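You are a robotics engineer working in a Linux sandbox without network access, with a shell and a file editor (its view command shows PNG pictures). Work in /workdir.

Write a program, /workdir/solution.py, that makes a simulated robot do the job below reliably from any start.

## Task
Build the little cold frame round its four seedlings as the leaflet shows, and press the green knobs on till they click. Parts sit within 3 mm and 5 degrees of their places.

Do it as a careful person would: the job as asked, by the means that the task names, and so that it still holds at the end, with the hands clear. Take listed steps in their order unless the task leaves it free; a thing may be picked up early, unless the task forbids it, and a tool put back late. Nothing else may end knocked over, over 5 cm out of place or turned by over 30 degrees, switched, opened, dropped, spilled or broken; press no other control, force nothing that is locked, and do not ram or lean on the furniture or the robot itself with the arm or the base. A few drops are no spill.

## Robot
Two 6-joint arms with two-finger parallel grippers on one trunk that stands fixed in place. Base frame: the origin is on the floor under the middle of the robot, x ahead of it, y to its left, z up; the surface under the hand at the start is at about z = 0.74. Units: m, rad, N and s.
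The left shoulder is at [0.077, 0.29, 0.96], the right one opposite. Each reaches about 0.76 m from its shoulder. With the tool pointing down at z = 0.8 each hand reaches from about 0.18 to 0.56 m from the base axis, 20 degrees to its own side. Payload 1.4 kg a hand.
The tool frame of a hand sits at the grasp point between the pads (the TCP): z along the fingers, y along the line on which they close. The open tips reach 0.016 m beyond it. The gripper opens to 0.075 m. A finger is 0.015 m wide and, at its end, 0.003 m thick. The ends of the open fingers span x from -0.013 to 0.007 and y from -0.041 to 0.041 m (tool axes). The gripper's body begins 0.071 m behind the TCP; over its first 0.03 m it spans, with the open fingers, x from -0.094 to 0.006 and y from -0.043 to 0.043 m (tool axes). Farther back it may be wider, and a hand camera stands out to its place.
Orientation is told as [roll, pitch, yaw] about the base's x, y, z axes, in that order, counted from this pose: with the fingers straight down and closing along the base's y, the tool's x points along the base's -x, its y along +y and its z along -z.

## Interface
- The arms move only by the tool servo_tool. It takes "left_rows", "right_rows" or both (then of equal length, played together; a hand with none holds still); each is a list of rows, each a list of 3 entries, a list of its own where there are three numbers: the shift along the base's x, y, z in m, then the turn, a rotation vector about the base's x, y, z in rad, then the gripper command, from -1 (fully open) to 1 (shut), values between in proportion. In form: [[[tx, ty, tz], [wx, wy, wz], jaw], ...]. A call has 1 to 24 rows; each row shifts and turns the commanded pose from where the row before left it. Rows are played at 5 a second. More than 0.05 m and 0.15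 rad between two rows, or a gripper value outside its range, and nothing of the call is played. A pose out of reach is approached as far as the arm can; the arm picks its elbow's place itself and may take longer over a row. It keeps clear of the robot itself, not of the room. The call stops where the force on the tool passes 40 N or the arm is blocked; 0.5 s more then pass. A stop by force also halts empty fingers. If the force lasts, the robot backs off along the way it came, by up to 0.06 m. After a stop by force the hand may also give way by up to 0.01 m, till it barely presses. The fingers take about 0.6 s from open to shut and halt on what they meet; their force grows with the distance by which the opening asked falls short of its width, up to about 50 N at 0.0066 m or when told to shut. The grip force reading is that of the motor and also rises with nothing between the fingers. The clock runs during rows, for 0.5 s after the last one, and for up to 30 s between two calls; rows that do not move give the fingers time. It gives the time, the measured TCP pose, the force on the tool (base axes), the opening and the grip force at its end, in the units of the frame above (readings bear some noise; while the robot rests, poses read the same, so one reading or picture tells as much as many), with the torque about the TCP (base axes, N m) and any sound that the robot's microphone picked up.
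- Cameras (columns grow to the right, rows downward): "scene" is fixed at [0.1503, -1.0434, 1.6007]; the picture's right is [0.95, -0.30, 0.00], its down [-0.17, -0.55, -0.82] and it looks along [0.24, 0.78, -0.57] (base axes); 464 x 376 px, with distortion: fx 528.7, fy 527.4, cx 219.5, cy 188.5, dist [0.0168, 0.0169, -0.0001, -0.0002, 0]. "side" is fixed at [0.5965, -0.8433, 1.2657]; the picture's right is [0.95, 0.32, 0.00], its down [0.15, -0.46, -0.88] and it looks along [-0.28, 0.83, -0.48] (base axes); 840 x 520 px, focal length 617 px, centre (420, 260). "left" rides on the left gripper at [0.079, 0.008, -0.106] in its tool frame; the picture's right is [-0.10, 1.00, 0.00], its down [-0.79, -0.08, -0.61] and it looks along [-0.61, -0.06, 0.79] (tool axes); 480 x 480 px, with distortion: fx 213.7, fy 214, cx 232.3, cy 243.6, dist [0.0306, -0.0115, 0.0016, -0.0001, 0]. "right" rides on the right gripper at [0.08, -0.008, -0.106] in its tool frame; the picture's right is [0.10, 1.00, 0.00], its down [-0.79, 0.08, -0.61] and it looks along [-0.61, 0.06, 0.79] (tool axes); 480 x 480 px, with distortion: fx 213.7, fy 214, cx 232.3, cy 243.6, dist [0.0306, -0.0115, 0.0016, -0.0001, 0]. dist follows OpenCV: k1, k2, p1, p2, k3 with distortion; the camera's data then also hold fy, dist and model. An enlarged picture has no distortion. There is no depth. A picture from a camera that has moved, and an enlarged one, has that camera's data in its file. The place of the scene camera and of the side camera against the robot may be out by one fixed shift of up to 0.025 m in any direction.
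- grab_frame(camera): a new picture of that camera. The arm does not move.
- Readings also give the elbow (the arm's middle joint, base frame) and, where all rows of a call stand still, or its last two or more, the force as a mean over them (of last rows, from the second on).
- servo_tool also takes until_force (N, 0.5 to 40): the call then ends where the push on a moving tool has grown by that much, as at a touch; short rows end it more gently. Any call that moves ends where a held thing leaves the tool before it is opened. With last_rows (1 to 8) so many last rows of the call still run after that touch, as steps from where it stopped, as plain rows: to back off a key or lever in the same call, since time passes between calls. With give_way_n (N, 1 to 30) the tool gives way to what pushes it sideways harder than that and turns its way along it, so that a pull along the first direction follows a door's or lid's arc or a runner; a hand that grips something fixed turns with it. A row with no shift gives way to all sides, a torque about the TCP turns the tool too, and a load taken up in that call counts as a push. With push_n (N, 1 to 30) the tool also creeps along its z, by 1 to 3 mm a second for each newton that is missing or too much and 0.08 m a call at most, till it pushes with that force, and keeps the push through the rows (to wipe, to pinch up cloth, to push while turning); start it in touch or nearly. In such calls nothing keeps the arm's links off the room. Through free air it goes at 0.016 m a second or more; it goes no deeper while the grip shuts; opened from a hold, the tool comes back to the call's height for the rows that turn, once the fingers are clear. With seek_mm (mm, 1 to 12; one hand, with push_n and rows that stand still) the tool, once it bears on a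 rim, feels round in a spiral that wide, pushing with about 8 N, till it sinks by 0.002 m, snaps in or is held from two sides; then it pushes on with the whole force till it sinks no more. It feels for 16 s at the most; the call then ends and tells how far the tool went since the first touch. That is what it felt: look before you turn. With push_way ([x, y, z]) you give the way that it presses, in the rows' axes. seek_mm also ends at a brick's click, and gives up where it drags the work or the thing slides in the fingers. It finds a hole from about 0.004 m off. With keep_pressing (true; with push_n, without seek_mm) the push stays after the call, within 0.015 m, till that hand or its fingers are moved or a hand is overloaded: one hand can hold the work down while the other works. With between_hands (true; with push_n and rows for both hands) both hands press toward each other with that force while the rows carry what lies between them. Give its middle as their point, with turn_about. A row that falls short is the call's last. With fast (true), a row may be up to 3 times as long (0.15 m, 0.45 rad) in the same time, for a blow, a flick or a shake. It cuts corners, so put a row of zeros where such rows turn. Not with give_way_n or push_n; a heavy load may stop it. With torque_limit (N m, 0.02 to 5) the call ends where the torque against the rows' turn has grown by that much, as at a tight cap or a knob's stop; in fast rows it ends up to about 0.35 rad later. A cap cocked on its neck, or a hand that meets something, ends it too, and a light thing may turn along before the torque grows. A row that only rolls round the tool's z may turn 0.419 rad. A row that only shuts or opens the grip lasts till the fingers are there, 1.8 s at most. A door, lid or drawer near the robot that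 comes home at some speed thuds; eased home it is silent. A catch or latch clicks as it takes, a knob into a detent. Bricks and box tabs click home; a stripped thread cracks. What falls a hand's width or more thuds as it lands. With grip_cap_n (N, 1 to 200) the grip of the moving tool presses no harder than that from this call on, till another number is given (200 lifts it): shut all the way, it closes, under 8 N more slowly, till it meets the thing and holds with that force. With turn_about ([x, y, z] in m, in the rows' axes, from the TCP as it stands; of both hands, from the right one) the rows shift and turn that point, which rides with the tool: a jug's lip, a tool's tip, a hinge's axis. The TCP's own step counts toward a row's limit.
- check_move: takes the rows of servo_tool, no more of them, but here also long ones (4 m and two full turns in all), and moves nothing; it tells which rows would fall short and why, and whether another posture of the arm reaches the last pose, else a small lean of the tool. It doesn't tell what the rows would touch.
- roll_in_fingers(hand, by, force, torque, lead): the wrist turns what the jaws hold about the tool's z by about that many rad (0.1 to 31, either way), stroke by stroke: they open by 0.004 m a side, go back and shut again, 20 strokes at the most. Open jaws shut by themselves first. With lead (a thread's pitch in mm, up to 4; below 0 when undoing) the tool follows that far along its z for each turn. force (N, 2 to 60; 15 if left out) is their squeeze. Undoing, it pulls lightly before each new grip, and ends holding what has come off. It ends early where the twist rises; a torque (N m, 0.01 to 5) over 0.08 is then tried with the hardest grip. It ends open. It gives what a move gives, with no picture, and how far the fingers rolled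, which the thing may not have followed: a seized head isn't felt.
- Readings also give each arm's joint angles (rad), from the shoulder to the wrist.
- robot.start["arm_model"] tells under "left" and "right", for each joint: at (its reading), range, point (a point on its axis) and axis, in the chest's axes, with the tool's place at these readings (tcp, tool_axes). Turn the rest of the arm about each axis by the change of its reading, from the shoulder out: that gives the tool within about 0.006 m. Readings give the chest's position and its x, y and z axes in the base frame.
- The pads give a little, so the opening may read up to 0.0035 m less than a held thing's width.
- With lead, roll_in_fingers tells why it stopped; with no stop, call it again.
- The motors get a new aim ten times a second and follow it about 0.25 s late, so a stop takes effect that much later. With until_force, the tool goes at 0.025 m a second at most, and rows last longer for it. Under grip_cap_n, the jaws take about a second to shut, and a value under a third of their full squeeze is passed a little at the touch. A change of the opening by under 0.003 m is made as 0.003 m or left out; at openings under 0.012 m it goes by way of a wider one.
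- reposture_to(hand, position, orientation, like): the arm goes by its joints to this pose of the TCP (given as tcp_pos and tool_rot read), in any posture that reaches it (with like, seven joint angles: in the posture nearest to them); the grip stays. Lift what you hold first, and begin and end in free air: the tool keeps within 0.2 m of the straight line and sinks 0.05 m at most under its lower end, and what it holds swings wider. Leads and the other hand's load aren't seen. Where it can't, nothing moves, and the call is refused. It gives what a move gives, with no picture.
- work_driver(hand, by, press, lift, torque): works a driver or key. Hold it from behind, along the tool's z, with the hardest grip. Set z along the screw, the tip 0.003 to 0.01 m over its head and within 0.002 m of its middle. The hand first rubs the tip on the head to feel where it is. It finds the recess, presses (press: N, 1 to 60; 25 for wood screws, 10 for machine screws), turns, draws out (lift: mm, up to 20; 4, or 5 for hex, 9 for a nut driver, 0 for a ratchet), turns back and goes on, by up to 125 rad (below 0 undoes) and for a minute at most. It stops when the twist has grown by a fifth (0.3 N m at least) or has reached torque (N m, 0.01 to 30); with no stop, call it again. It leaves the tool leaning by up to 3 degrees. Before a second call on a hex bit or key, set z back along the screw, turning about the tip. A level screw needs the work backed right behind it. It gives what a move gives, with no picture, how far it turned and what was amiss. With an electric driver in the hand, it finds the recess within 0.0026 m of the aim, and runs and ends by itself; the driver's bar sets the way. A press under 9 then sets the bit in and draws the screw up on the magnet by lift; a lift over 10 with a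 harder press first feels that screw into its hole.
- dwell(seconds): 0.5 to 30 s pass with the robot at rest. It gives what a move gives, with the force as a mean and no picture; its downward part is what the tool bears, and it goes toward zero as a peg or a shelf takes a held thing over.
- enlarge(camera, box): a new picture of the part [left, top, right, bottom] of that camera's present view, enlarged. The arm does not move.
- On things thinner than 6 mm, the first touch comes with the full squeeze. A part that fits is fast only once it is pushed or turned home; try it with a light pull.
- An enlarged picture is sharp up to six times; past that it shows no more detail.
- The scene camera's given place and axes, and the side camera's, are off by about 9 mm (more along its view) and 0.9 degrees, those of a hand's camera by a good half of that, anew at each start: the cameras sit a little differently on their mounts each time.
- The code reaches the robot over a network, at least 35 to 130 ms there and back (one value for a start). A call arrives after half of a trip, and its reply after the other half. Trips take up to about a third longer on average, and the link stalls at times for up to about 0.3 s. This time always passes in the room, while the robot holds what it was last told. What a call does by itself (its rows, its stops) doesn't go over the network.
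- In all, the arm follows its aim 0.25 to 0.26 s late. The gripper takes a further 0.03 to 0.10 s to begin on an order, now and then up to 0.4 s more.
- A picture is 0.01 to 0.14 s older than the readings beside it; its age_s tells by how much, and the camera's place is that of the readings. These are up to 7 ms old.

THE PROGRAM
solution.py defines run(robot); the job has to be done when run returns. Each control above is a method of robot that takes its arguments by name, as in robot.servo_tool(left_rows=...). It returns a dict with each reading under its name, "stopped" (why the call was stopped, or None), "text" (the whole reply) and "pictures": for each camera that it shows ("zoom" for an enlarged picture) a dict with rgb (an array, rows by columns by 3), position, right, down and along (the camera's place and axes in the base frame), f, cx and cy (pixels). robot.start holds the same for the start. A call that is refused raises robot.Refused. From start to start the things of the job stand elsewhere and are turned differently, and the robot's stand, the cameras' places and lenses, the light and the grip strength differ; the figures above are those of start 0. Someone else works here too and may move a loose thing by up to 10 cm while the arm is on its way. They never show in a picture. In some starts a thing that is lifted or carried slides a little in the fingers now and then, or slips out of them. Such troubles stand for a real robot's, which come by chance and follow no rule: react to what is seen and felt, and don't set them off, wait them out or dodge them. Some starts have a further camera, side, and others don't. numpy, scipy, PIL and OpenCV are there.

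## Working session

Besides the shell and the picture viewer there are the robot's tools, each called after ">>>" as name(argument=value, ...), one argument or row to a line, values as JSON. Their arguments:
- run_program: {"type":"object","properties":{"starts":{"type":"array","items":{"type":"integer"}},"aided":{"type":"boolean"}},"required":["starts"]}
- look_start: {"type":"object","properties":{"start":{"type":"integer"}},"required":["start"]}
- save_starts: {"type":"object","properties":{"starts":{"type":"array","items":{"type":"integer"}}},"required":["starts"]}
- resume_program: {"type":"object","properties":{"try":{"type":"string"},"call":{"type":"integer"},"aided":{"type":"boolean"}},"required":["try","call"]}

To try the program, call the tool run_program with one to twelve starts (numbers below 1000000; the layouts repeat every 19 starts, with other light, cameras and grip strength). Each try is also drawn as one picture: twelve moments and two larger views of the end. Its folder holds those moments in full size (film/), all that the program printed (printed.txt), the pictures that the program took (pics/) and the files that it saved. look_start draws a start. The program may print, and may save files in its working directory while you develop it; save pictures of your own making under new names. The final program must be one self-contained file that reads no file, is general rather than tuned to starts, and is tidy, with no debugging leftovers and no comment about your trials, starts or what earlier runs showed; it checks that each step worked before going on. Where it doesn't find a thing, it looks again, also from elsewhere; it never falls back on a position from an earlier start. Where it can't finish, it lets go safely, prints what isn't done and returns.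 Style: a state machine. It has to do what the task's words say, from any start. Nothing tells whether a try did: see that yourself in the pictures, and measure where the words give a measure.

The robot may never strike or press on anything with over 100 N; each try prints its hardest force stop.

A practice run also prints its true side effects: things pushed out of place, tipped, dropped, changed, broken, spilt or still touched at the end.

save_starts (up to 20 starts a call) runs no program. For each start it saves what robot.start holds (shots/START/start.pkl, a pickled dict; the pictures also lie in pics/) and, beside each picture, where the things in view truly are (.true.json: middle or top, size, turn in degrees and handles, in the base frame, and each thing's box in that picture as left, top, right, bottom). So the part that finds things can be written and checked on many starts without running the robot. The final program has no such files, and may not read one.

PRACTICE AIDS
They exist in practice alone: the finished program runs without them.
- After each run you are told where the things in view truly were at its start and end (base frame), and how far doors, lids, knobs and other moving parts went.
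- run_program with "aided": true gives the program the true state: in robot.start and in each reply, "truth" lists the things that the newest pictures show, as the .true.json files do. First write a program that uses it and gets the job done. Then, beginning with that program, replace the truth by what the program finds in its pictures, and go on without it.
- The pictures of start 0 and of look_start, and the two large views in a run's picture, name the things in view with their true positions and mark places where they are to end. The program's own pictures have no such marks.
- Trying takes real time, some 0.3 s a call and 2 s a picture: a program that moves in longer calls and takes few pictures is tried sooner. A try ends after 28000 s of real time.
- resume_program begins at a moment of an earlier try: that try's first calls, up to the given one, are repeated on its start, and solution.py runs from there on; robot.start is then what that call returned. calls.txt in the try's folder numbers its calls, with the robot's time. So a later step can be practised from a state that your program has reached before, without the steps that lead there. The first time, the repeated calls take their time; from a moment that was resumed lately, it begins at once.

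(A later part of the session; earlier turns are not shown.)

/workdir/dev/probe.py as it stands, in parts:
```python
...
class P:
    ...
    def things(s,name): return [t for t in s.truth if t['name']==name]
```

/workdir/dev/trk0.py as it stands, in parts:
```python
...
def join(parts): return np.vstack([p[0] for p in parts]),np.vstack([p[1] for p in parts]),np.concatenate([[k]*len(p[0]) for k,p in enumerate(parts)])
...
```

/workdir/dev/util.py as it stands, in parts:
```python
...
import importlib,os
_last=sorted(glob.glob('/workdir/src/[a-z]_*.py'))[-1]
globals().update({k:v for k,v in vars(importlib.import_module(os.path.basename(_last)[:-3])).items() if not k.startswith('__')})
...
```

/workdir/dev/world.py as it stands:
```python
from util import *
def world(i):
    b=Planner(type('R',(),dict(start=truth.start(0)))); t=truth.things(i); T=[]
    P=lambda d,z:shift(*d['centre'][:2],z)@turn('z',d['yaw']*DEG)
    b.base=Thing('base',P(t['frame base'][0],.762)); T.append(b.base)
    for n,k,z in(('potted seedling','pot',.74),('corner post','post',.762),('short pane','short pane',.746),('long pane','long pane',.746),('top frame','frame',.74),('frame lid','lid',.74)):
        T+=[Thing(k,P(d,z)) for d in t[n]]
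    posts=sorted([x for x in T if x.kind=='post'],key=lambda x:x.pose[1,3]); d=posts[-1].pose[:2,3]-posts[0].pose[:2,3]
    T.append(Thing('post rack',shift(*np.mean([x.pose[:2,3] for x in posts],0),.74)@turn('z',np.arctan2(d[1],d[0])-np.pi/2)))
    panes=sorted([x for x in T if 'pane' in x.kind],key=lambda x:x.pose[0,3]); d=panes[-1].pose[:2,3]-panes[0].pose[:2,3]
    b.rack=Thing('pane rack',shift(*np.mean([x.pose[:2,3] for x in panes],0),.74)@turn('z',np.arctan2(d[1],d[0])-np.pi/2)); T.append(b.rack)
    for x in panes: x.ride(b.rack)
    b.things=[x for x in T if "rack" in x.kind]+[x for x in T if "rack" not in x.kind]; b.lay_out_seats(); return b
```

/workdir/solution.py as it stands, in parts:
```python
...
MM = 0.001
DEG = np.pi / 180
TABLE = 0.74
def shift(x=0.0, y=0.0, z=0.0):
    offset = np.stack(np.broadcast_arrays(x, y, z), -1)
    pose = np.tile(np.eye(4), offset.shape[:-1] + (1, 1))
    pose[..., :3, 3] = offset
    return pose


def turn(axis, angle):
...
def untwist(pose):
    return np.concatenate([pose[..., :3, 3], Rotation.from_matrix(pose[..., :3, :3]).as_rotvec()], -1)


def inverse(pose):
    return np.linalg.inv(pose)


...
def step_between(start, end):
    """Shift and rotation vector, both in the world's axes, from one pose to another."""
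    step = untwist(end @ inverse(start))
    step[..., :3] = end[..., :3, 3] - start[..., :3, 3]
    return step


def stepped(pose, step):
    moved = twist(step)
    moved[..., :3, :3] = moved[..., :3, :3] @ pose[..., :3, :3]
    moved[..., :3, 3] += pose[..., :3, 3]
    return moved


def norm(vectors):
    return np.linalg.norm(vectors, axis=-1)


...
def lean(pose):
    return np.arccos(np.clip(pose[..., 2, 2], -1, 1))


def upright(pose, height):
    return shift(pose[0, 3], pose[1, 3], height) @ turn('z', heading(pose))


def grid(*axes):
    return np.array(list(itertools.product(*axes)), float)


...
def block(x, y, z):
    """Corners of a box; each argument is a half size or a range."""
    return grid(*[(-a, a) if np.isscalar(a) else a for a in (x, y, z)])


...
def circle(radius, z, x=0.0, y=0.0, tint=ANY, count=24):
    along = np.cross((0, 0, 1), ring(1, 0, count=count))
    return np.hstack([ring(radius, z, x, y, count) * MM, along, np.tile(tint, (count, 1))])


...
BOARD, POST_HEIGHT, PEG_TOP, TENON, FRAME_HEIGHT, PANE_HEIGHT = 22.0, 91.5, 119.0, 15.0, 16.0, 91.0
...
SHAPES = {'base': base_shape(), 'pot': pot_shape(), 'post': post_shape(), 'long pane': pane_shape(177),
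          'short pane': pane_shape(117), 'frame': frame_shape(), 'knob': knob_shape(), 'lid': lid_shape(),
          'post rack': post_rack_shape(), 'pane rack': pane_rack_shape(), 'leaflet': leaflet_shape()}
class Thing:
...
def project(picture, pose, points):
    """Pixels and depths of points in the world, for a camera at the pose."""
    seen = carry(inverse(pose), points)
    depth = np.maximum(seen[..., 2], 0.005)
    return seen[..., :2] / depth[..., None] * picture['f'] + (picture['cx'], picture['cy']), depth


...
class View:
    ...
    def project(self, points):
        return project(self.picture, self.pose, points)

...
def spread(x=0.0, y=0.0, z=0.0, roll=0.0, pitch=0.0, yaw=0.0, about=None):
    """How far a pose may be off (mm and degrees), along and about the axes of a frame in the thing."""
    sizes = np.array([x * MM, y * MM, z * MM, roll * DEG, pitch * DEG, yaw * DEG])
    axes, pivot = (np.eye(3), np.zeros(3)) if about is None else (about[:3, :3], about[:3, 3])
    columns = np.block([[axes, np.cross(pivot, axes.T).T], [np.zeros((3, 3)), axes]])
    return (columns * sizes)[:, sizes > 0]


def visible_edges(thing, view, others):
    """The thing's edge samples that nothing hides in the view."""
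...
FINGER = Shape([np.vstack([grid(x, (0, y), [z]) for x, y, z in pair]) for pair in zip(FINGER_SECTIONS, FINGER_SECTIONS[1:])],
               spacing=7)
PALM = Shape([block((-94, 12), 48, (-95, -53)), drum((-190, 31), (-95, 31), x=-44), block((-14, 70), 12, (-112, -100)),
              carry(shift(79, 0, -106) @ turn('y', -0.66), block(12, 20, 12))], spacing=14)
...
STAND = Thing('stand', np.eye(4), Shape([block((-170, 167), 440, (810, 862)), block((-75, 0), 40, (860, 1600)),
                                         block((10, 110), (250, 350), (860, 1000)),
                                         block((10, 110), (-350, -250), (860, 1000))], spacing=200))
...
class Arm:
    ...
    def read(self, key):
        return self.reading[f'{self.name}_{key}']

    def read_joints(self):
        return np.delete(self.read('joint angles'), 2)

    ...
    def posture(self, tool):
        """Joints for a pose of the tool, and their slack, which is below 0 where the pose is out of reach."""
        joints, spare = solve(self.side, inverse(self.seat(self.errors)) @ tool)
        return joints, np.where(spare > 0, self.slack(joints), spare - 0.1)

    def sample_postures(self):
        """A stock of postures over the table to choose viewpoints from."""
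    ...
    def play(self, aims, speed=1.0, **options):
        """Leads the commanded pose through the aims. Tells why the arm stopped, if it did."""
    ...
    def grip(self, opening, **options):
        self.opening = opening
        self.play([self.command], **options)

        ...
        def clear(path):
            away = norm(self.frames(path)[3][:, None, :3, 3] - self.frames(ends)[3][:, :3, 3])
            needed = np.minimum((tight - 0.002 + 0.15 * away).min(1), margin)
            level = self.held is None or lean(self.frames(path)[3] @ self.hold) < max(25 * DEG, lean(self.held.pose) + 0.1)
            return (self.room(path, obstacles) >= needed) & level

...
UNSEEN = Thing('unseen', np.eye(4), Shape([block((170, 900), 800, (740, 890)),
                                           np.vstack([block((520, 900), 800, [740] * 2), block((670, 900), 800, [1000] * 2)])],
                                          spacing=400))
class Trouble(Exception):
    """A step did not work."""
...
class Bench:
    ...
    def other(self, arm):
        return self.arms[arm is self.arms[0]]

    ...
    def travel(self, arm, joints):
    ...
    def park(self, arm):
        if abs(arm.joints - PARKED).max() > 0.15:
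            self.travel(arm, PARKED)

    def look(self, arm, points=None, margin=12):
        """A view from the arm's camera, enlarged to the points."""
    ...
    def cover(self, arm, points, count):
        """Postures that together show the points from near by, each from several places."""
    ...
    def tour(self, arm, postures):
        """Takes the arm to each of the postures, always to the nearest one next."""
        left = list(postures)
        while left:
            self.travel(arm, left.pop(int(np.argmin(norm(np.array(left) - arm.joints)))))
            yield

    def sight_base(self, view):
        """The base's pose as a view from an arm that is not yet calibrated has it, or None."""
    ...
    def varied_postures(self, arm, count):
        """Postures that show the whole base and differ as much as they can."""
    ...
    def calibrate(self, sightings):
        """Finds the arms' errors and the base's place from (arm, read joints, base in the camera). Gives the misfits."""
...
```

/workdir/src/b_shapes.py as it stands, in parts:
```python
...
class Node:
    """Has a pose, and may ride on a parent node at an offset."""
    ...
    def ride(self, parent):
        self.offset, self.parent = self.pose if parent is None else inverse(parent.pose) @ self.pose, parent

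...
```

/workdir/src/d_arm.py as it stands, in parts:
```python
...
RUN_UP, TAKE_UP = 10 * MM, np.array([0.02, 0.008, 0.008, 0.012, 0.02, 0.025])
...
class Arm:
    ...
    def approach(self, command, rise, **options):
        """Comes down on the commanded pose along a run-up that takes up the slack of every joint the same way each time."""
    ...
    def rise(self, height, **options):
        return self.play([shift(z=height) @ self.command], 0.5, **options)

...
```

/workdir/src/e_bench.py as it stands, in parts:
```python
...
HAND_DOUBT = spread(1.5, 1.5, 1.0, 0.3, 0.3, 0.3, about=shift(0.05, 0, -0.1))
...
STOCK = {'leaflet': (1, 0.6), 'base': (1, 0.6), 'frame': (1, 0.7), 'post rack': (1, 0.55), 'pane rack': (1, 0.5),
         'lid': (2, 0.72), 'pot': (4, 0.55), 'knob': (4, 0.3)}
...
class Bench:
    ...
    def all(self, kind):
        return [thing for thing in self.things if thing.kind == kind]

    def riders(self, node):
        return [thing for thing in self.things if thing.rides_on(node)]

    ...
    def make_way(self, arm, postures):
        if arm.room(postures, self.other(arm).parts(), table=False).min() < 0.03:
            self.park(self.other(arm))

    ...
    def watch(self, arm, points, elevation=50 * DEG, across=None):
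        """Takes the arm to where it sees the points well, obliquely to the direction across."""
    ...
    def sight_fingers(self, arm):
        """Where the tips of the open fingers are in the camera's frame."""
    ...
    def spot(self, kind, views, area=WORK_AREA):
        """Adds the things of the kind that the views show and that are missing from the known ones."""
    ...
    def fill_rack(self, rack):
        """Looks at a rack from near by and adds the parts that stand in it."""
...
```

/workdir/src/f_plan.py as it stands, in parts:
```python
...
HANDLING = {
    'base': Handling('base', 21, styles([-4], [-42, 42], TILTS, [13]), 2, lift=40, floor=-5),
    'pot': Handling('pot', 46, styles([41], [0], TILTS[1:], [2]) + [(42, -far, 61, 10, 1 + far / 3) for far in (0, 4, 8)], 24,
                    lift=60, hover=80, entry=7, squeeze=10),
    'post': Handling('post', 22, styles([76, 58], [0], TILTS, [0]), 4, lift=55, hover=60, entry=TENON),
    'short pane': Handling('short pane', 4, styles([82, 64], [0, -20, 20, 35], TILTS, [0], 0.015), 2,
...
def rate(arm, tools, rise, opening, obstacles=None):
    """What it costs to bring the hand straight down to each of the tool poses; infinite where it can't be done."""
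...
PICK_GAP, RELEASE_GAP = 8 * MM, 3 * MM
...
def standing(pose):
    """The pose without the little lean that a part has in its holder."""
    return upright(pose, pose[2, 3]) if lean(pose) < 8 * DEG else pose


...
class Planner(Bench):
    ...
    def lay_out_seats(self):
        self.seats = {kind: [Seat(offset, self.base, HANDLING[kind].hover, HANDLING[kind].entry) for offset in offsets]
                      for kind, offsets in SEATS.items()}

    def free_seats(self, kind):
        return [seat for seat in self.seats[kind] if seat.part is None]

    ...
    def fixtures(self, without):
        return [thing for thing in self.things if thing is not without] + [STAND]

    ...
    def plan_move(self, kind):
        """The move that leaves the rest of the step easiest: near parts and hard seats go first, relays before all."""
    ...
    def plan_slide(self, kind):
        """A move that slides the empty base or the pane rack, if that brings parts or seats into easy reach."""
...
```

```bash
cd /workdir; sed -i 's/\[(42, -far, 61, 10, 1 + far \/ 3) for far in (0, 4, 8)\]/[(42, -short, 64, 11, 1 + short \/ 3) for short in (0, 4, 7, 10)]/' src/f_plan.py
cat > src/g_job.py <<'E'
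from f_plan import *

# ----------------------------------------------------------------------------
# The job, as a state machine: each state is a method that returns the next one.
# ----------------------------------------------------------------------------

SLIDE_DOUBT = spread(2, 2, yaw=0.7)


class Lost(Trouble):
    """A thing is not where it should be."""

    def __init__(self, thing):
        super().__init__(f'the {thing.kind} is not where it should be')
        self.thing = thing


def standing_doubt(thing, size=1.0):
    return size * spread(4, 4, 0.5, 2 if 'pane' in thing.kind else 0.2, 0.2, 3 * bool(thing.shape.symmetry))


def grip_doubt(thing, size=1.0):
    """How a held thing may lie otherwise between the pads."""
    sway = 0.3 if thing.kind in ('post', 'frame') or 'pane' in thing.kind else 1.5
    return size * spread(2, 0.4, 2, sway, 2, sway, about=inverse(thing.offset))


def level_miss(thing, goal):
    """How far sideways the foot of the thing is from where it would be at the goal."""
    corners = np.vstack(thing.shape.solids)
    foot = corners[corners[:, 2] < corners[:, 2].min() + 1 * MM] * ((1, 1, 1) if thing.shape.symmetry else (0, 0, 1))
    return norm((carry(thing.pose, foot) - carry(goal, foot))[:, :2]).max()


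class Job(Planner):
    def __init__(self, robot):
        super().__init__(robot)
        self.move, self.goal, self.trouble = None, None, None
        self.setbacks = collections.Counter()

    def run(self):
        state = self.wake
        while state:
            try:
                state = state()
            except Trouble as trouble:
                self.trouble = trouble
                state = self.give_up

    # Before the building.

    def wake(self):
        """Calibrates each arm by looking at the base from many postures."""
        for arm in self.arms:
            self.park(arm)
        sightings, tips = [], {}
        for arm in self.arms:
            self.find_base(arm)
            for count, _ in enumerate(self.tour(arm, self.varied_postures(arm, 7))):
                if arm not in tips and (seen := self.sight_fingers(arm)) is not None:
                    tips[arm] = seen
                view = self.look(arm, self.base.corners(), 25)
                pose = self.sight_base(view)
                if pose is not None:
                    pose = pose @ turn('z', np.pi * (pose[:2, 0] @ self.base.pose[:2, 0] < 0))
                    sightings.append((arm, arm.read_joints(), inverse(view.pose) @ pose))
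                if sightings and count in (1, 6):
                    misfits = self.calibrate(sightings, tips)
            self.park(arm)
        if len(tips) < 2 or (misfits < 6).sum() < 11:
            raise Trouble('the arms are not calibrated')
        return self.survey

    def half_table(self, arm):
        return grid(np.arange(0.24, 0.8, 0.04), np.arange(-0.1, 0.6, 0.04) * -arm.side, [TABLE])

    def find_base(self, arm):
        for _ in self.tour(arm, self.cover(arm, grid(np.arange(0.3, 0.6, 0.04), np.arange(-0.15, 0.3, 0.04), [TABLE]), 3)):
            pose = self.sight_base(self.look(arm))
            if pose is not None:
                self.base = self.base or Thing('base', upright(pose, TABLE + BOARD * MM))
                return
        raise Trouble('the base is not to be seen')

    def survey(self):
        """Finds everything on the table."""
        views = []
        for arm in self.arms:
            arm.opening = 0.0
            views += [self.look(arm) for _ in self.tour(arm, self.cover(arm, self.half_table(arm), 4))]
            self.park(arm)
        self.things = [self.base]
        for kind in STOCK:
            self.spot(kind, views)
        for rack in self.all('post rack') + self.all('pane rack'):
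            self.fill_rack(rack)
        self.lay_out_seats()
        return self.choose

    # One part after another.

    def choose(self):
        kind = next((kind for kind in self.seats if self.free_seats(kind)), None)
        if kind is None:
            return self.finish
        self.move = self.plan_slide(kind) or self.plan_move(kind)
        return self.grasp

    def reach(self, arm, tool, rise):
        """Takes the hand to a height above the tool pose."""
        postures = arm.posture(shift(z=np.array([0, rise, rise + RUN_UP])) @ tool)[0]
        self.make_way(arm, postures)
        self.travel(arm, postures[2])
        arm.approach(shift(z=-RUN_UP) @ arm.command, 0.0)

    def grasp(self):
        arm, thing, grasp, seat = self.move
        handling = HANDLING[thing.kind]
        arm.opening = handling.width + 2 * PICK_GAP
        self.reach(arm, standing(thing.pose) @ grasp, handling.lift)
        for attempt in range(4):
            view = self.look(arm, thing.corners(), 25)
            size = 1.0 if attempt == 0 else 0.4
            share = fit({thing: standing_doubt(thing, size), arm.hand: HAND_DOUBT}, [thing], [view], self.things)[0]
            if attempt == 0 and share < 0.3:
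                raise Lost(thing)
            error = step_between(arm.hand.pose, standing(thing.pose) @ grasp)
            if attempt and norm(error[:3]) < 2 * MM:
                break
            arm.approach(stepped(arm.command, error), handling.lift if attempt == 0 else 10 * MM, until_force=12)
        arm.grip(0.0, grip_cap_n=handling.squeeze)
        if abs(arm.read('width') - handling.width) > 4.5 * MM or arm.read('width') < 1.5 * MM:
            raise Lost(thing)
        if seat.hover is None:
            return self.slide
        thing.ride(arm.hand)
        thing.offset = shift(y=-(thing.offset @ grasp)[1, 3]) @ thing.offset
        arm.held = thing
        arm.rise(handling.lift + RUN_UP)
        return self.carry

    def slide(self):
        arm, handle, grasp, seat = self.move
        holder = handle.parent or handle
        path = stepped(handle.pose, np.linspace(0, 1, 9)[1:, None] * step_between(standing(handle.pose), seat.pose))
        moves = path @ inverse(handle.pose)
        arm.play(list(stepped(arm.command, step_between(arm.hand.pose, moves @ arm.hand.pose))))
        holder.offset = moves[-1] @ holder.offset
        arm.grip(HANDLING[handle.kind].width + 2 * PICK_GAP)
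        arm.rise(HANDLING[handle.kind].lift)
        group = self.riders(holder)
        view = self.look(arm)
        fit({holder: spread(4, 4, yaw=2)}, group, [view], self.things)
        return self.choose

    def check_hold(self, arm):
        thing = arm.held
        if abs(arm.read('width') - HANDLING[thing.kind].width) > 4.5 * MM or arm.read('width') < 1.5 * MM:
            raise Lost(thing)

    def carry(self):
        arm, thing, _, seat = self.move
        handling = HANDLING[thing.kind]
        self.check_hold(arm)
        fit({thing: grip_doubt(thing)}, [thing], [self.look(arm, thing.corners())], self.things)
        goals = turn('z', np.array(handling.turns) * 2 * np.pi / handling.grasps.shape[1])
        costs = rate(arm, seat.pose @ goals @ inverse(thing.offset), seat.hover, handling.width + 2 * RELEASE_GAP, self.fixtures(thing))
        if not np.isfinite(costs.min()):
            raise Trouble(f'the {thing.kind} can not be brought to its place as it is held')
        self.goal = Node(goals[costs.argmin()], seat)
        self.reach(arm, self.goal.pose @ inverse(thing.offset), seat.hover)
        if seat.parent:
            self.watch(self.other(arm), self.scene_points(), 35 * DEG, (arm.hand.pose @ arm.mount)[:3, 3] - seat.pose[:3, 3])
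        return self.insert

    def scene_points(self):
        """Corners of a box around the seat and the part that hangs over it."""
        thing, seat = self.move.thing, self.move.seat
        corners = np.vstack(thing.shape.solids)
        half = np.maximum(abs(corners[:, :2]).max(0) + 0.012, 0.04)
        return carry(self.goal.pose, block(*half, (-0.01, seat.entry + min(corners[:, 2].max(), 0.05))))

    def measure(self, freedom):
        """Fits the part and the things around its seat to the views of both hands. Gives the part's matching share."""
        arm, thing, _, seat = self.move
        if seat.parent is None:
            return fit({thing: freedom}, [thing], [self.look(arm, thing.corners())], self.things)[0]
        points = np.vstack([self.scene_points(), thing.corners()])
        views = [self.look(each, points) for each in self.arms]
        marks = [other for other in self.riders(seat.parent) if other is not thing and other.kind in ('base', 'post', 'frame', 'post rack', 'pane rack')]
        freedoms = {arm.hand: HAND_DOUBT, self.other(arm).hand: HAND_DOUBT, seat.parent: SLIDE_DOUBT, thing: freedom}
        shares = fit(freedoms, [thing] + marks, views, self.things)
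        if shares[1:].max() < 0.3:
            raise Lost(seat.parent)
        return shares[0]

    def align(self, height, tolerance):
        """Brings the held part to a height above its seat."""
        arm, thing, _, seat = self.move
        for attempt in range(6):
            self.check_hold(arm)
            self.measure(grip_doubt(thing, 0.5))
            goal = shift(z=height) @ self.goal.pose
            error = step_between(arm.hand.pose, goal @ inverse(thing.offset))
            if abs(error[2]) < 2 * MM and level_miss(thing, goal) < tolerance * (1 + 0.15 * attempt):
                return
            arm.approach(stepped(arm.command, error), seat.hover - height, until_force=10)

    def insert(self):
        arm, thing, _, seat = self.move
        height = seat.entry + 4 * MM
        self.align(height, 0.8 * MM if seat.parent and thing.kind != 'pot' else 1.5 * MM)
        for _ in range(3):
            above = (thing.pose - self.goal.pose)[2, 3]
            if above < 1 * MM:
                break
            arm.rise(-above - 3 * MM, until_force=22 if thing.kind == 'knob' else 7)
        self.measure(grip_doubt(thing, 0.5))
        arm.grip(HANDLING[thing.kind].width + 2 * RELEASE_GAP)
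        arm.held = None
        thing.ride(seat.parent)
        arm.rise(seat.hover)
        return self.verify

    def verify(self):
        arm, thing, _, seat = self.move
        self.measure(spread(1.5, 1.5, 2, 1.5, 1.5, 2 * bool(thing.shape.symmetry)))
        miss = untwist(inverse(self.goal.pose) @ thing.pose)
        if norm(miss[:3]) > 3 * MM or norm(miss[3:]) > 4 * DEG:
            raise Trouble(f'the {thing.kind} is not in its place')
        if seat in self.seats[thing.kind]:
            seat.part = thing
        return self.choose

    def give_up(self):
        print(f'Stopped: {self.trouble}.')
        return None

    def finish(self):
        for arm in self.arms:
            self.park(arm)
        return None


def run(robot):
    Job(robot).run()
E
cat > dev/suffix.py <<'E'


# ---- development harness ----
import os, pickle, time, sys, builtins, traceback, json
np.set_printoptions(precision=2, suppress=True, linewidth=190)
DEV = dict(n=0, k=0, clock=0.0, out=None, fits=[], job=None)


def trace(*a):
    if DEV['out']:
        print('%4d %6.1f' % (DEV['n'], DEV['clock']), *a, file=DEV['out'], flush=True)


class Recorder:
    def __init__(self, robot):
        self.r, self.start, self.Refused = robot, robot.start, robot.Refused

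    def __getattr__(self, name):
        def call(**kw):
            reply = getattr(self.r, name)(**kw)
            DEV['n'] += 1
            DEV['clock'] = reply.get('clock', DEV['clock'])
            if name != 'enlarge':
                h = 'left' if 'left_rows' in kw else 'right'
                odd = [l for l in reply['text'].split('\n') if not l.startswith(('left', 'right', 'chest', 'clock', 'truth', 'stopped'))]
                opts = {k: v for k, v in kw.items() if not k.endswith('rows')}
                if opts or reply['stopped'] or odd or DEV.get('all'):
                    trace('   ', h[0], len(kw.get(h + '_rows', [])), 'rows', opts, 'z %.1f' % (reply[h + '_tcp_pos'][2] * 1000), 'F', reply[h + '_wrist_force'],
                          'w %.1f' % (reply[h + '_width'] * 1000), 'g', reply[h + '_grasp_force'], (reply['stopped'] or '')[:75], odd or '')
            return reply
        return call


def overlay(view, things, others=(), scale=1):
    im = cv2.resize((view.rgb * (0.7 + 0.3 * view.clear[..., None])).astype(np.uint8), None, fx=scale, fy=scale, interpolation=cv2.INTER_CUBIC)
    for k, t in enumerate(things):
        e = visible_edges(t, view, [o for o in others if o.kind != t.kind or norm(o.pose[:3, 3] - t.pose[:3, 3]) > .012])
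        if len(e):
            for p in view.project(carry(t.pose, e[:, :3]))[0]:
                cv2.circle(im, tuple(np.clip((p + .5) * scale * 8 - 4, -1e5, 1e5).astype(int)), 5, (255, 0, 255) if k == 0 else (0, 90, 255), -1, cv2.LINE_AA, 3)
    return im


class Saver(pickle.Pickler):
    def persistent_id(self, o):
        if isinstance(o, Recorder): return ('robot',)
        if isinstance(o, Shape):
            for k, s in [*SHAPES.items(), ('finger', FINGER), ('palm', PALM), ('unseen', UNSEEN.shape), ('stand', STAND.shape)]:
                if s is o: return ('shape', k)
        if isinstance(o, type) and o.__name__ in globals() and globals()[o.__name__] is o: return ('class', o.__name__)
        if isinstance(o, np.ndarray) and o.ndim == 2 and o.shape[1] == 6 and len(o) > 3000: return ('none',)
        if isinstance(o, np.ndarray) and o.ndim >= 2 and o.shape[:2] == (480, 480) and o.dtype == np.float32 and o.ndim == 3: return ('none',)


class Loader(pickle.Unpickler):
    robot = None
    def persistent_load(self, p):
        if p[0] == 'robot': return self.robot
        if p[0] == 'shape': return {**SHAPES, 'finger': FINGER, 'palm': PALM, 'unseen': UNSEEN.shape, 'stand': STAND.shape}[p[1]]
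        if p[0] == 'class': return globals()[p[1]]


def load(path, robot=None):
    l = Loader(open(path, 'rb')); l.robot = robot
    return l.load()


def instrument():
    global fit
    plain = fit
    def logged(freedoms, things, views, others=(), **kw):
        who = sys._getframe(1).f_code.co_name
        quiet = who in ('sight_base', 'spot', 'sight_fingers')
        before = [n.offset for n in freedoms]
        if not quiet:
            DEV['k'] += 1
            with open('fits/%04d.pkl' % DEV['k'], 'wb') as f: Saver(f).dump((freedoms, things, views, list(others)))
        shares = plain(freedoms, things, views, others, **kw)
        if not quiet:
            moved = ['%s %.1f/%.1f' % (getattr(n, 'kind', 'hand')[:5], norm(untwist(inverse(b) @ n.offset)[:3]) * 1000, norm(untwist(inverse(b) @ n.offset)[3:]) / DEG) for n, b in zip(freedoms, before)]
            trace('  fit', DEV['k'], who, things[0].kind, shares, *moved)
            cv2.imwrite('fits/%04d.jpg' % DEV['k'], np.hstack([overlay(v, things, others) for v in views[:3]])[..., ::-1])
        return shares
    fit = logged
    def wrap(name):
        method = getattr(Job, name)
        def state(self):
            m = self.move
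            trace('STATE', name, *([m.arm.name, m.thing.kind, m.thing.pose[:3, 3] * 1000, 'tilt %.0f' % (180 - lean(m.grasp) / DEG)] if name == 'grasp' else []))
            with open('snaps/%d.pkl' % DEV['n'], 'wb') as f: Saver(f).dump((name, DEV['n'], self))
            if name == 'choose' and self.seats and any(k in STOP_AFTER and not self.free_seats(k) for k in self.seats): return None
            try: return method(self)
            except Trouble as t:
                trace('TROUBLE', t); print(DEV['n'], name, 'trouble:', t); raise
        state.__name__ = name
        setattr(Job, name, state)
    for name in STATES:
        if hasattr(Job, name): wrap(name)
    def after(name, note):
        method = getattr(Job, name)
        def noted(self, *a, **k):
            r = method(self, *a, **k); note(self, r, *a); return r
        setattr(Job, name, noted)
    def note_measure(self, r, *a):
        t = self.move.thing; e = step_between(self.goal.pose, t.pose)
        trace('      off', e[:3] * 1000, e[3:] / DEG, 'miss %.1f' % (level_miss(t, self.goal.pose) * 1000))
    after('measure', note_measure)
    after('calibrate', lambda self, r, *a: trace('  calibrate', r.round(1)))
    after('spot', lambda self, r, kind, *a: trace('  spot', kind, [(t.pose[:2, 3] * 1000).round().tolist() for t in self.all(kind)]))


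STATES = 'wake survey choose grasp slide carry insert press release verify recover relocate inspect give_up finish'.split()
STOP_AFTER, RESUME = [], None


def run(robot):
    os.makedirs('fits', exist_ok=True); os.makedirs('snaps', exist_ok=True)
    DEV['out'] = open('trace.txt', 'w'); t0 = time.time()
    instrument()
    robot = Recorder(robot)
    if RESUME:
        name, DEV['n'], job = load(RESUME, robot)
        for arm in job.arms:
            errors, arm.errors = arm.errors, 0 * arm.errors
            arm.postures = arm.sample_postures(); arm.errors = errors
        job.wake = getattr(job, name)
    else:
        job = Job(robot)
    DEV['job'] = job
    try:
        job.run()
    except Exception:
        traceback.print_exc(file=sys.stdout, limit=-4)
    print('done', {k: sum(s.part is not None for s in v) for k, v in job.seats.items()}, 'real %.0f cpu %.0f' % (time.time() - t0, time.process_time()))
E
cat > dev/build.py <<'E'
import glob,re,sys
src=''.join(re.sub(r'^from [a-z]_\w+ import \*\n','\n',open(f).read()) for f in sorted(glob.glob('/workdir/src/[a-z]_*.py')))
for extra in sys.argv[1:]: src+=(extra+'\n') if '=' in extra else open(f'/workdir/dev/{extra}.py').read()
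open('/workdir/solution.py','w').write(src); compile(src,'solution.py','exec'); print(src.count('\n'),'lines')
E
cd dev; python build.py suffix "STOP_AFTER=['post']"; python -m pyflakes ../solution.py 2>&1 | head; python a2.py 4 15 8 | sed 's/| frame.*//'
```

```text
1707 lines
python3.13: No module named pyflakes
4 | pot [base -37 22 0] r20:0.1/0.2 r20:0.1/0.6 r40:0.1/0.1 r30:0.2/0.1 | post r40:0.1/0.5 r10:0.7/0.1 r20:0.4/0.4 r30:0.1/0.2 | short [pane rack -0 0 25] RELAYl20:0.1/0.3 r50:1.4/1.6 l20:0.2/0.3 | long  l40:0.4/1.1 l30:0.4/0.2 
15 | pot r40:0.1/0.2 r30:0.1/0.2 l40:0.2/0.1 r64:2.4/0.4 | post r50:0.2/1.7 l50:0.7/1.4 r40:0.2/0.3 r20:0.3/0.2 | short [pane rack -15 0 -25] l20:0.2/0.3 l20:0.2/0.1 | long  l30:0.7/0.4 l20:0.3/0.2 
8 | pot l40:0.4/0.1 r40:0.1/0.2 l30:0.2/0.1 r30:0.3/0.2 | post r50:0.2/2.1 l40:1.6/2.2 r20:0.2/0.3 l40:0.2/0.2 | short [pane rack 0 0 -9] l20:0.2/0.2 l20:0.2/0.1 | long  l30:0.3/2.1 l30:0.7/0.2 
```

>>> run_program(
  starts=[2,7],
)

```text
start 2: the program ran to its end; ended at 491 s after 330 calls; force stops 0; side effects: none; picture: runs/011_start2/film.png
truly, at the start (base frame, m): frame base middle [0.355, 0.015, 0.751], turned -91.0 degrees; potted seedling middle [0.616, -0.165, 0.776], turned 34.0 degrees; potted seedling middle [0.415, -0.152, 0.776], turned 13.0 degrees; potted seedling middle [0.361, -0.423, 0.776], turned 114.0 degrees; potted seedling middle [0.385, -0.286, 0.776], turned -63.0 degrees; corner post middle [0.496, -0.118, 0.814], turned 179.0 degrees; corner post middle [0.495, -0.174, 0.814], turned 89.0 degrees; corner post middle [0.494, -0.23, 0.814], turned 179.0 degrees; corner post middle [0.494, -0.286, 0.814], turned 89.0 degrees; short pane middle [0.426, 0.301, 0.791], turned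 -73.0 degrees; short pane middle [0.465, 0.312, 0.791], turned -73.0 degrees; long pane middle [0.503, 0.324, 0.791], turned -73.0 degrees; long pane middle [0.541, 0.335, 0.791], turned -73.0 degrees; top frame middle [0.275, 0.298, 0.748], turned -89.0 degrees; frame lid middle [0.277, -0.185, 0.755], turned -91.0 degrees; frame lid middle [0.283, -0.312, 0.755], turned -97.0 degrees
truly, at the end (base frame, m): frame base middle [0.355, 0.015, 0.751], turned -91.0 degrees; potted seedling middle [0.384, -0.029, 0.788], turned 79.0 degrees; potted seedling middle [0.325, -0.025, 0.788], turned -33.0 degrees; potted seedling middle [0.327, 0.058, 0.788], turned 143.0 degrees; potted seedling middle [0.385, 0.058, 0.788], turned -123.0 degrees; corner post middle [0.421, 0.109, 0.814], turned 180.0 degrees; corner post middle [0.288, -0.079, 0.814], turned -1.0 degrees; corner post middle [0.291, 0.111, 0.814], turned -91.0 degrees; corner post middle [0.419, -0.081, 0.814], turned 89.0 degrees; short pane middle [0.426, 0.301, 0.791], turned -73.0 degrees; short pane middle [0.465, 0.312, 0.791], turned -73.0 degrees; long pane middle [0.503, 0.324, 0.791], turned -73.0 degrees; long pane middle [0.541, 0.335, 0.791], turned -73.0 degrees; top frame middle [0.275, 0.298, 0.748], turned -89.0 degrees; frame lid middle [0.277, -0.185, 0.755], turned -91.0 degrees; frame lid middle [0.283, -0.312, 0.755], turned -97.0 degrees
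done {'pot': 4, 'post': 4, 'short pane': 0, 'long pane': 0, 'frame': 0, 'knob': 0, 'lid': 0} real 588 cpu 34

start 7: the program ran to its end; ended at 421 s after 291 calls; force stops 0; side effects: none; picture: runs/011_start7/film.png
truly, at the start (base frame, m): frame base middle [0.357, 0.051, 0.751], turned -84.0 degrees; potted seedling middle [0.224, -0.137, 0.776], turned 93.0 degrees; potted seedling middle [0.662, -0.294, 0.776], turned -33.0 degrees; potted seedling middle [0.393, -0.26, 0.776], turned -38.0 degrees; potted seedling middle [0.35, -0.405, 0.776], turned 34.0 degrees; corner post middle [0.502, -0.137, 0.814], turned 177.0 degrees; corner post middle [0.499, -0.193, 0.814], turned 87.0 degrees; corner post middle [0.496, -0.249, 0.814], turned 177.0 degrees; corner post middle [0.494, -0.305, 0.814], turned 87.0 degrees; short pane middle [0.434, 0.313, 0.791], turned -95.0 degrees; short pane middle [0.474, 0.31, 0.791], turned -95.0 degrees; long pane middle [0.514, 0.306, 0.791], turned -95.0 degrees; long pane middle [0.554, 0.303, 0.791], turned -95.0 degrees; top frame middle [0.298, 0.351, 0.748], turned -96.0 degrees; frame lid middle [0.363, -0.15, 0.755], turned -53.0 degrees; frame lid middle [0.261, -0.294, 0.755], turned -109.0 degrees
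truly, at the end (base frame, m): frame base middle [0.357, 0.051, 0.751], turned -84.0 degrees; potted seedling middle [0.382, 0.095, 0.788], turned -51.0 degrees; potted seedling middle [0.392, 0.013, 0.788], turned 35.0 degrees; potted seedling middle [0.332, 0.006, 0.788], turned -65.0 degrees; potted seedling middle [0.323, 0.089, 0.788], turned 25.0 degrees; corner post middle [0.432, -0.037, 0.814], turned 96.0 degrees; corner post middle [0.303, -0.051, 0.814], turned 6.0 degrees; corner post middle [0.282, 0.138, 0.814], turned -84.0 degrees; corner post middle [0.412, 0.152, 0.814], turned -174.0 degrees; short pane middle [0.434, 0.313, 0.791], turned -95.0 degrees; short pane middle [0.474, 0.31, 0.791], turned -95.0 degrees; long pane middle [0.514, 0.306, 0.791], turned -95.0 degrees; long pane middle [0.554, 0.303, 0.791], turned -95.0 degrees; top frame middle [0.298, 0.351, 0.748], turned -96.0 degrees; frame lid middle [0.363, -0.15, 0.755], turned -53.0 degrees; frame lid middle [0.261, -0.294, 0.755], turned -109.0 degrees
done {'pot': 4, 'post': 4, 'short pane': 0, 'long pane': 0, 'frame': 0, 'knob': 0, 'lid': 0} real 529 cpu 32
```

```bash
cd /workdir; ls; wc -l src/*.py dev/*.py; ls runs; ls runs/011_start2
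```

```text
dev
pics
runs
shots
solution.py
src
start0
view
    91 src/a_geometry.py
   276 src/b_shapes.py
   203 src/c_vision.py
   284 src/d_arm.py
   218 src/e_bench.py
   254 src/f_plan.py
   246 src/g_job.py
    18 dev/a1.py
    30 dev/a2.py
     4 dev/build.py
    45 dev/kin.py
     7 dev/m1.py
    11 dev/m2.py
    33 dev/m3.py
    40 dev/m4.py
    19 dev/m5.py
    25 dev/m6.py
    10 dev/m_base.py
    21 dev/m_cal.py
     8 dev/m_col.py
    28 dev/m_err.py
    31 dev/m_err2.py
    21 dev/m_fing.py
    31 dev/m_fr.py
    19 dev/m_leaf.py
    26 dev/m_post.py
    34 dev/m_rest.py
    13 dev/m_tip.py
    14 dev/mont.py
    56 dev/pfit.py
    52 dev/probe.py
    57 dev/probe2.py
   134 dev/suffix.py
    28 dev/t_base.py
    12 dev/t_plan.py
    76 dev/trk0.py
    10 dev/truth.py
    13 dev/util.py
    13 dev/world.py
    29 dev/x_fine.py
    37 dev/x_survey.py
  2577 total
002_start5
003_start5
005_start2
006_start6
006_start7
007_start2
008_start0
008_start1
008_start3
009_start13
009_start15
009_start4
009_start9
010_start0
010_start2
011_start2
011_start7
calls.txt
film
film.png
fits
pics
printed.txt
snaps
solution.py
trace.txt
```

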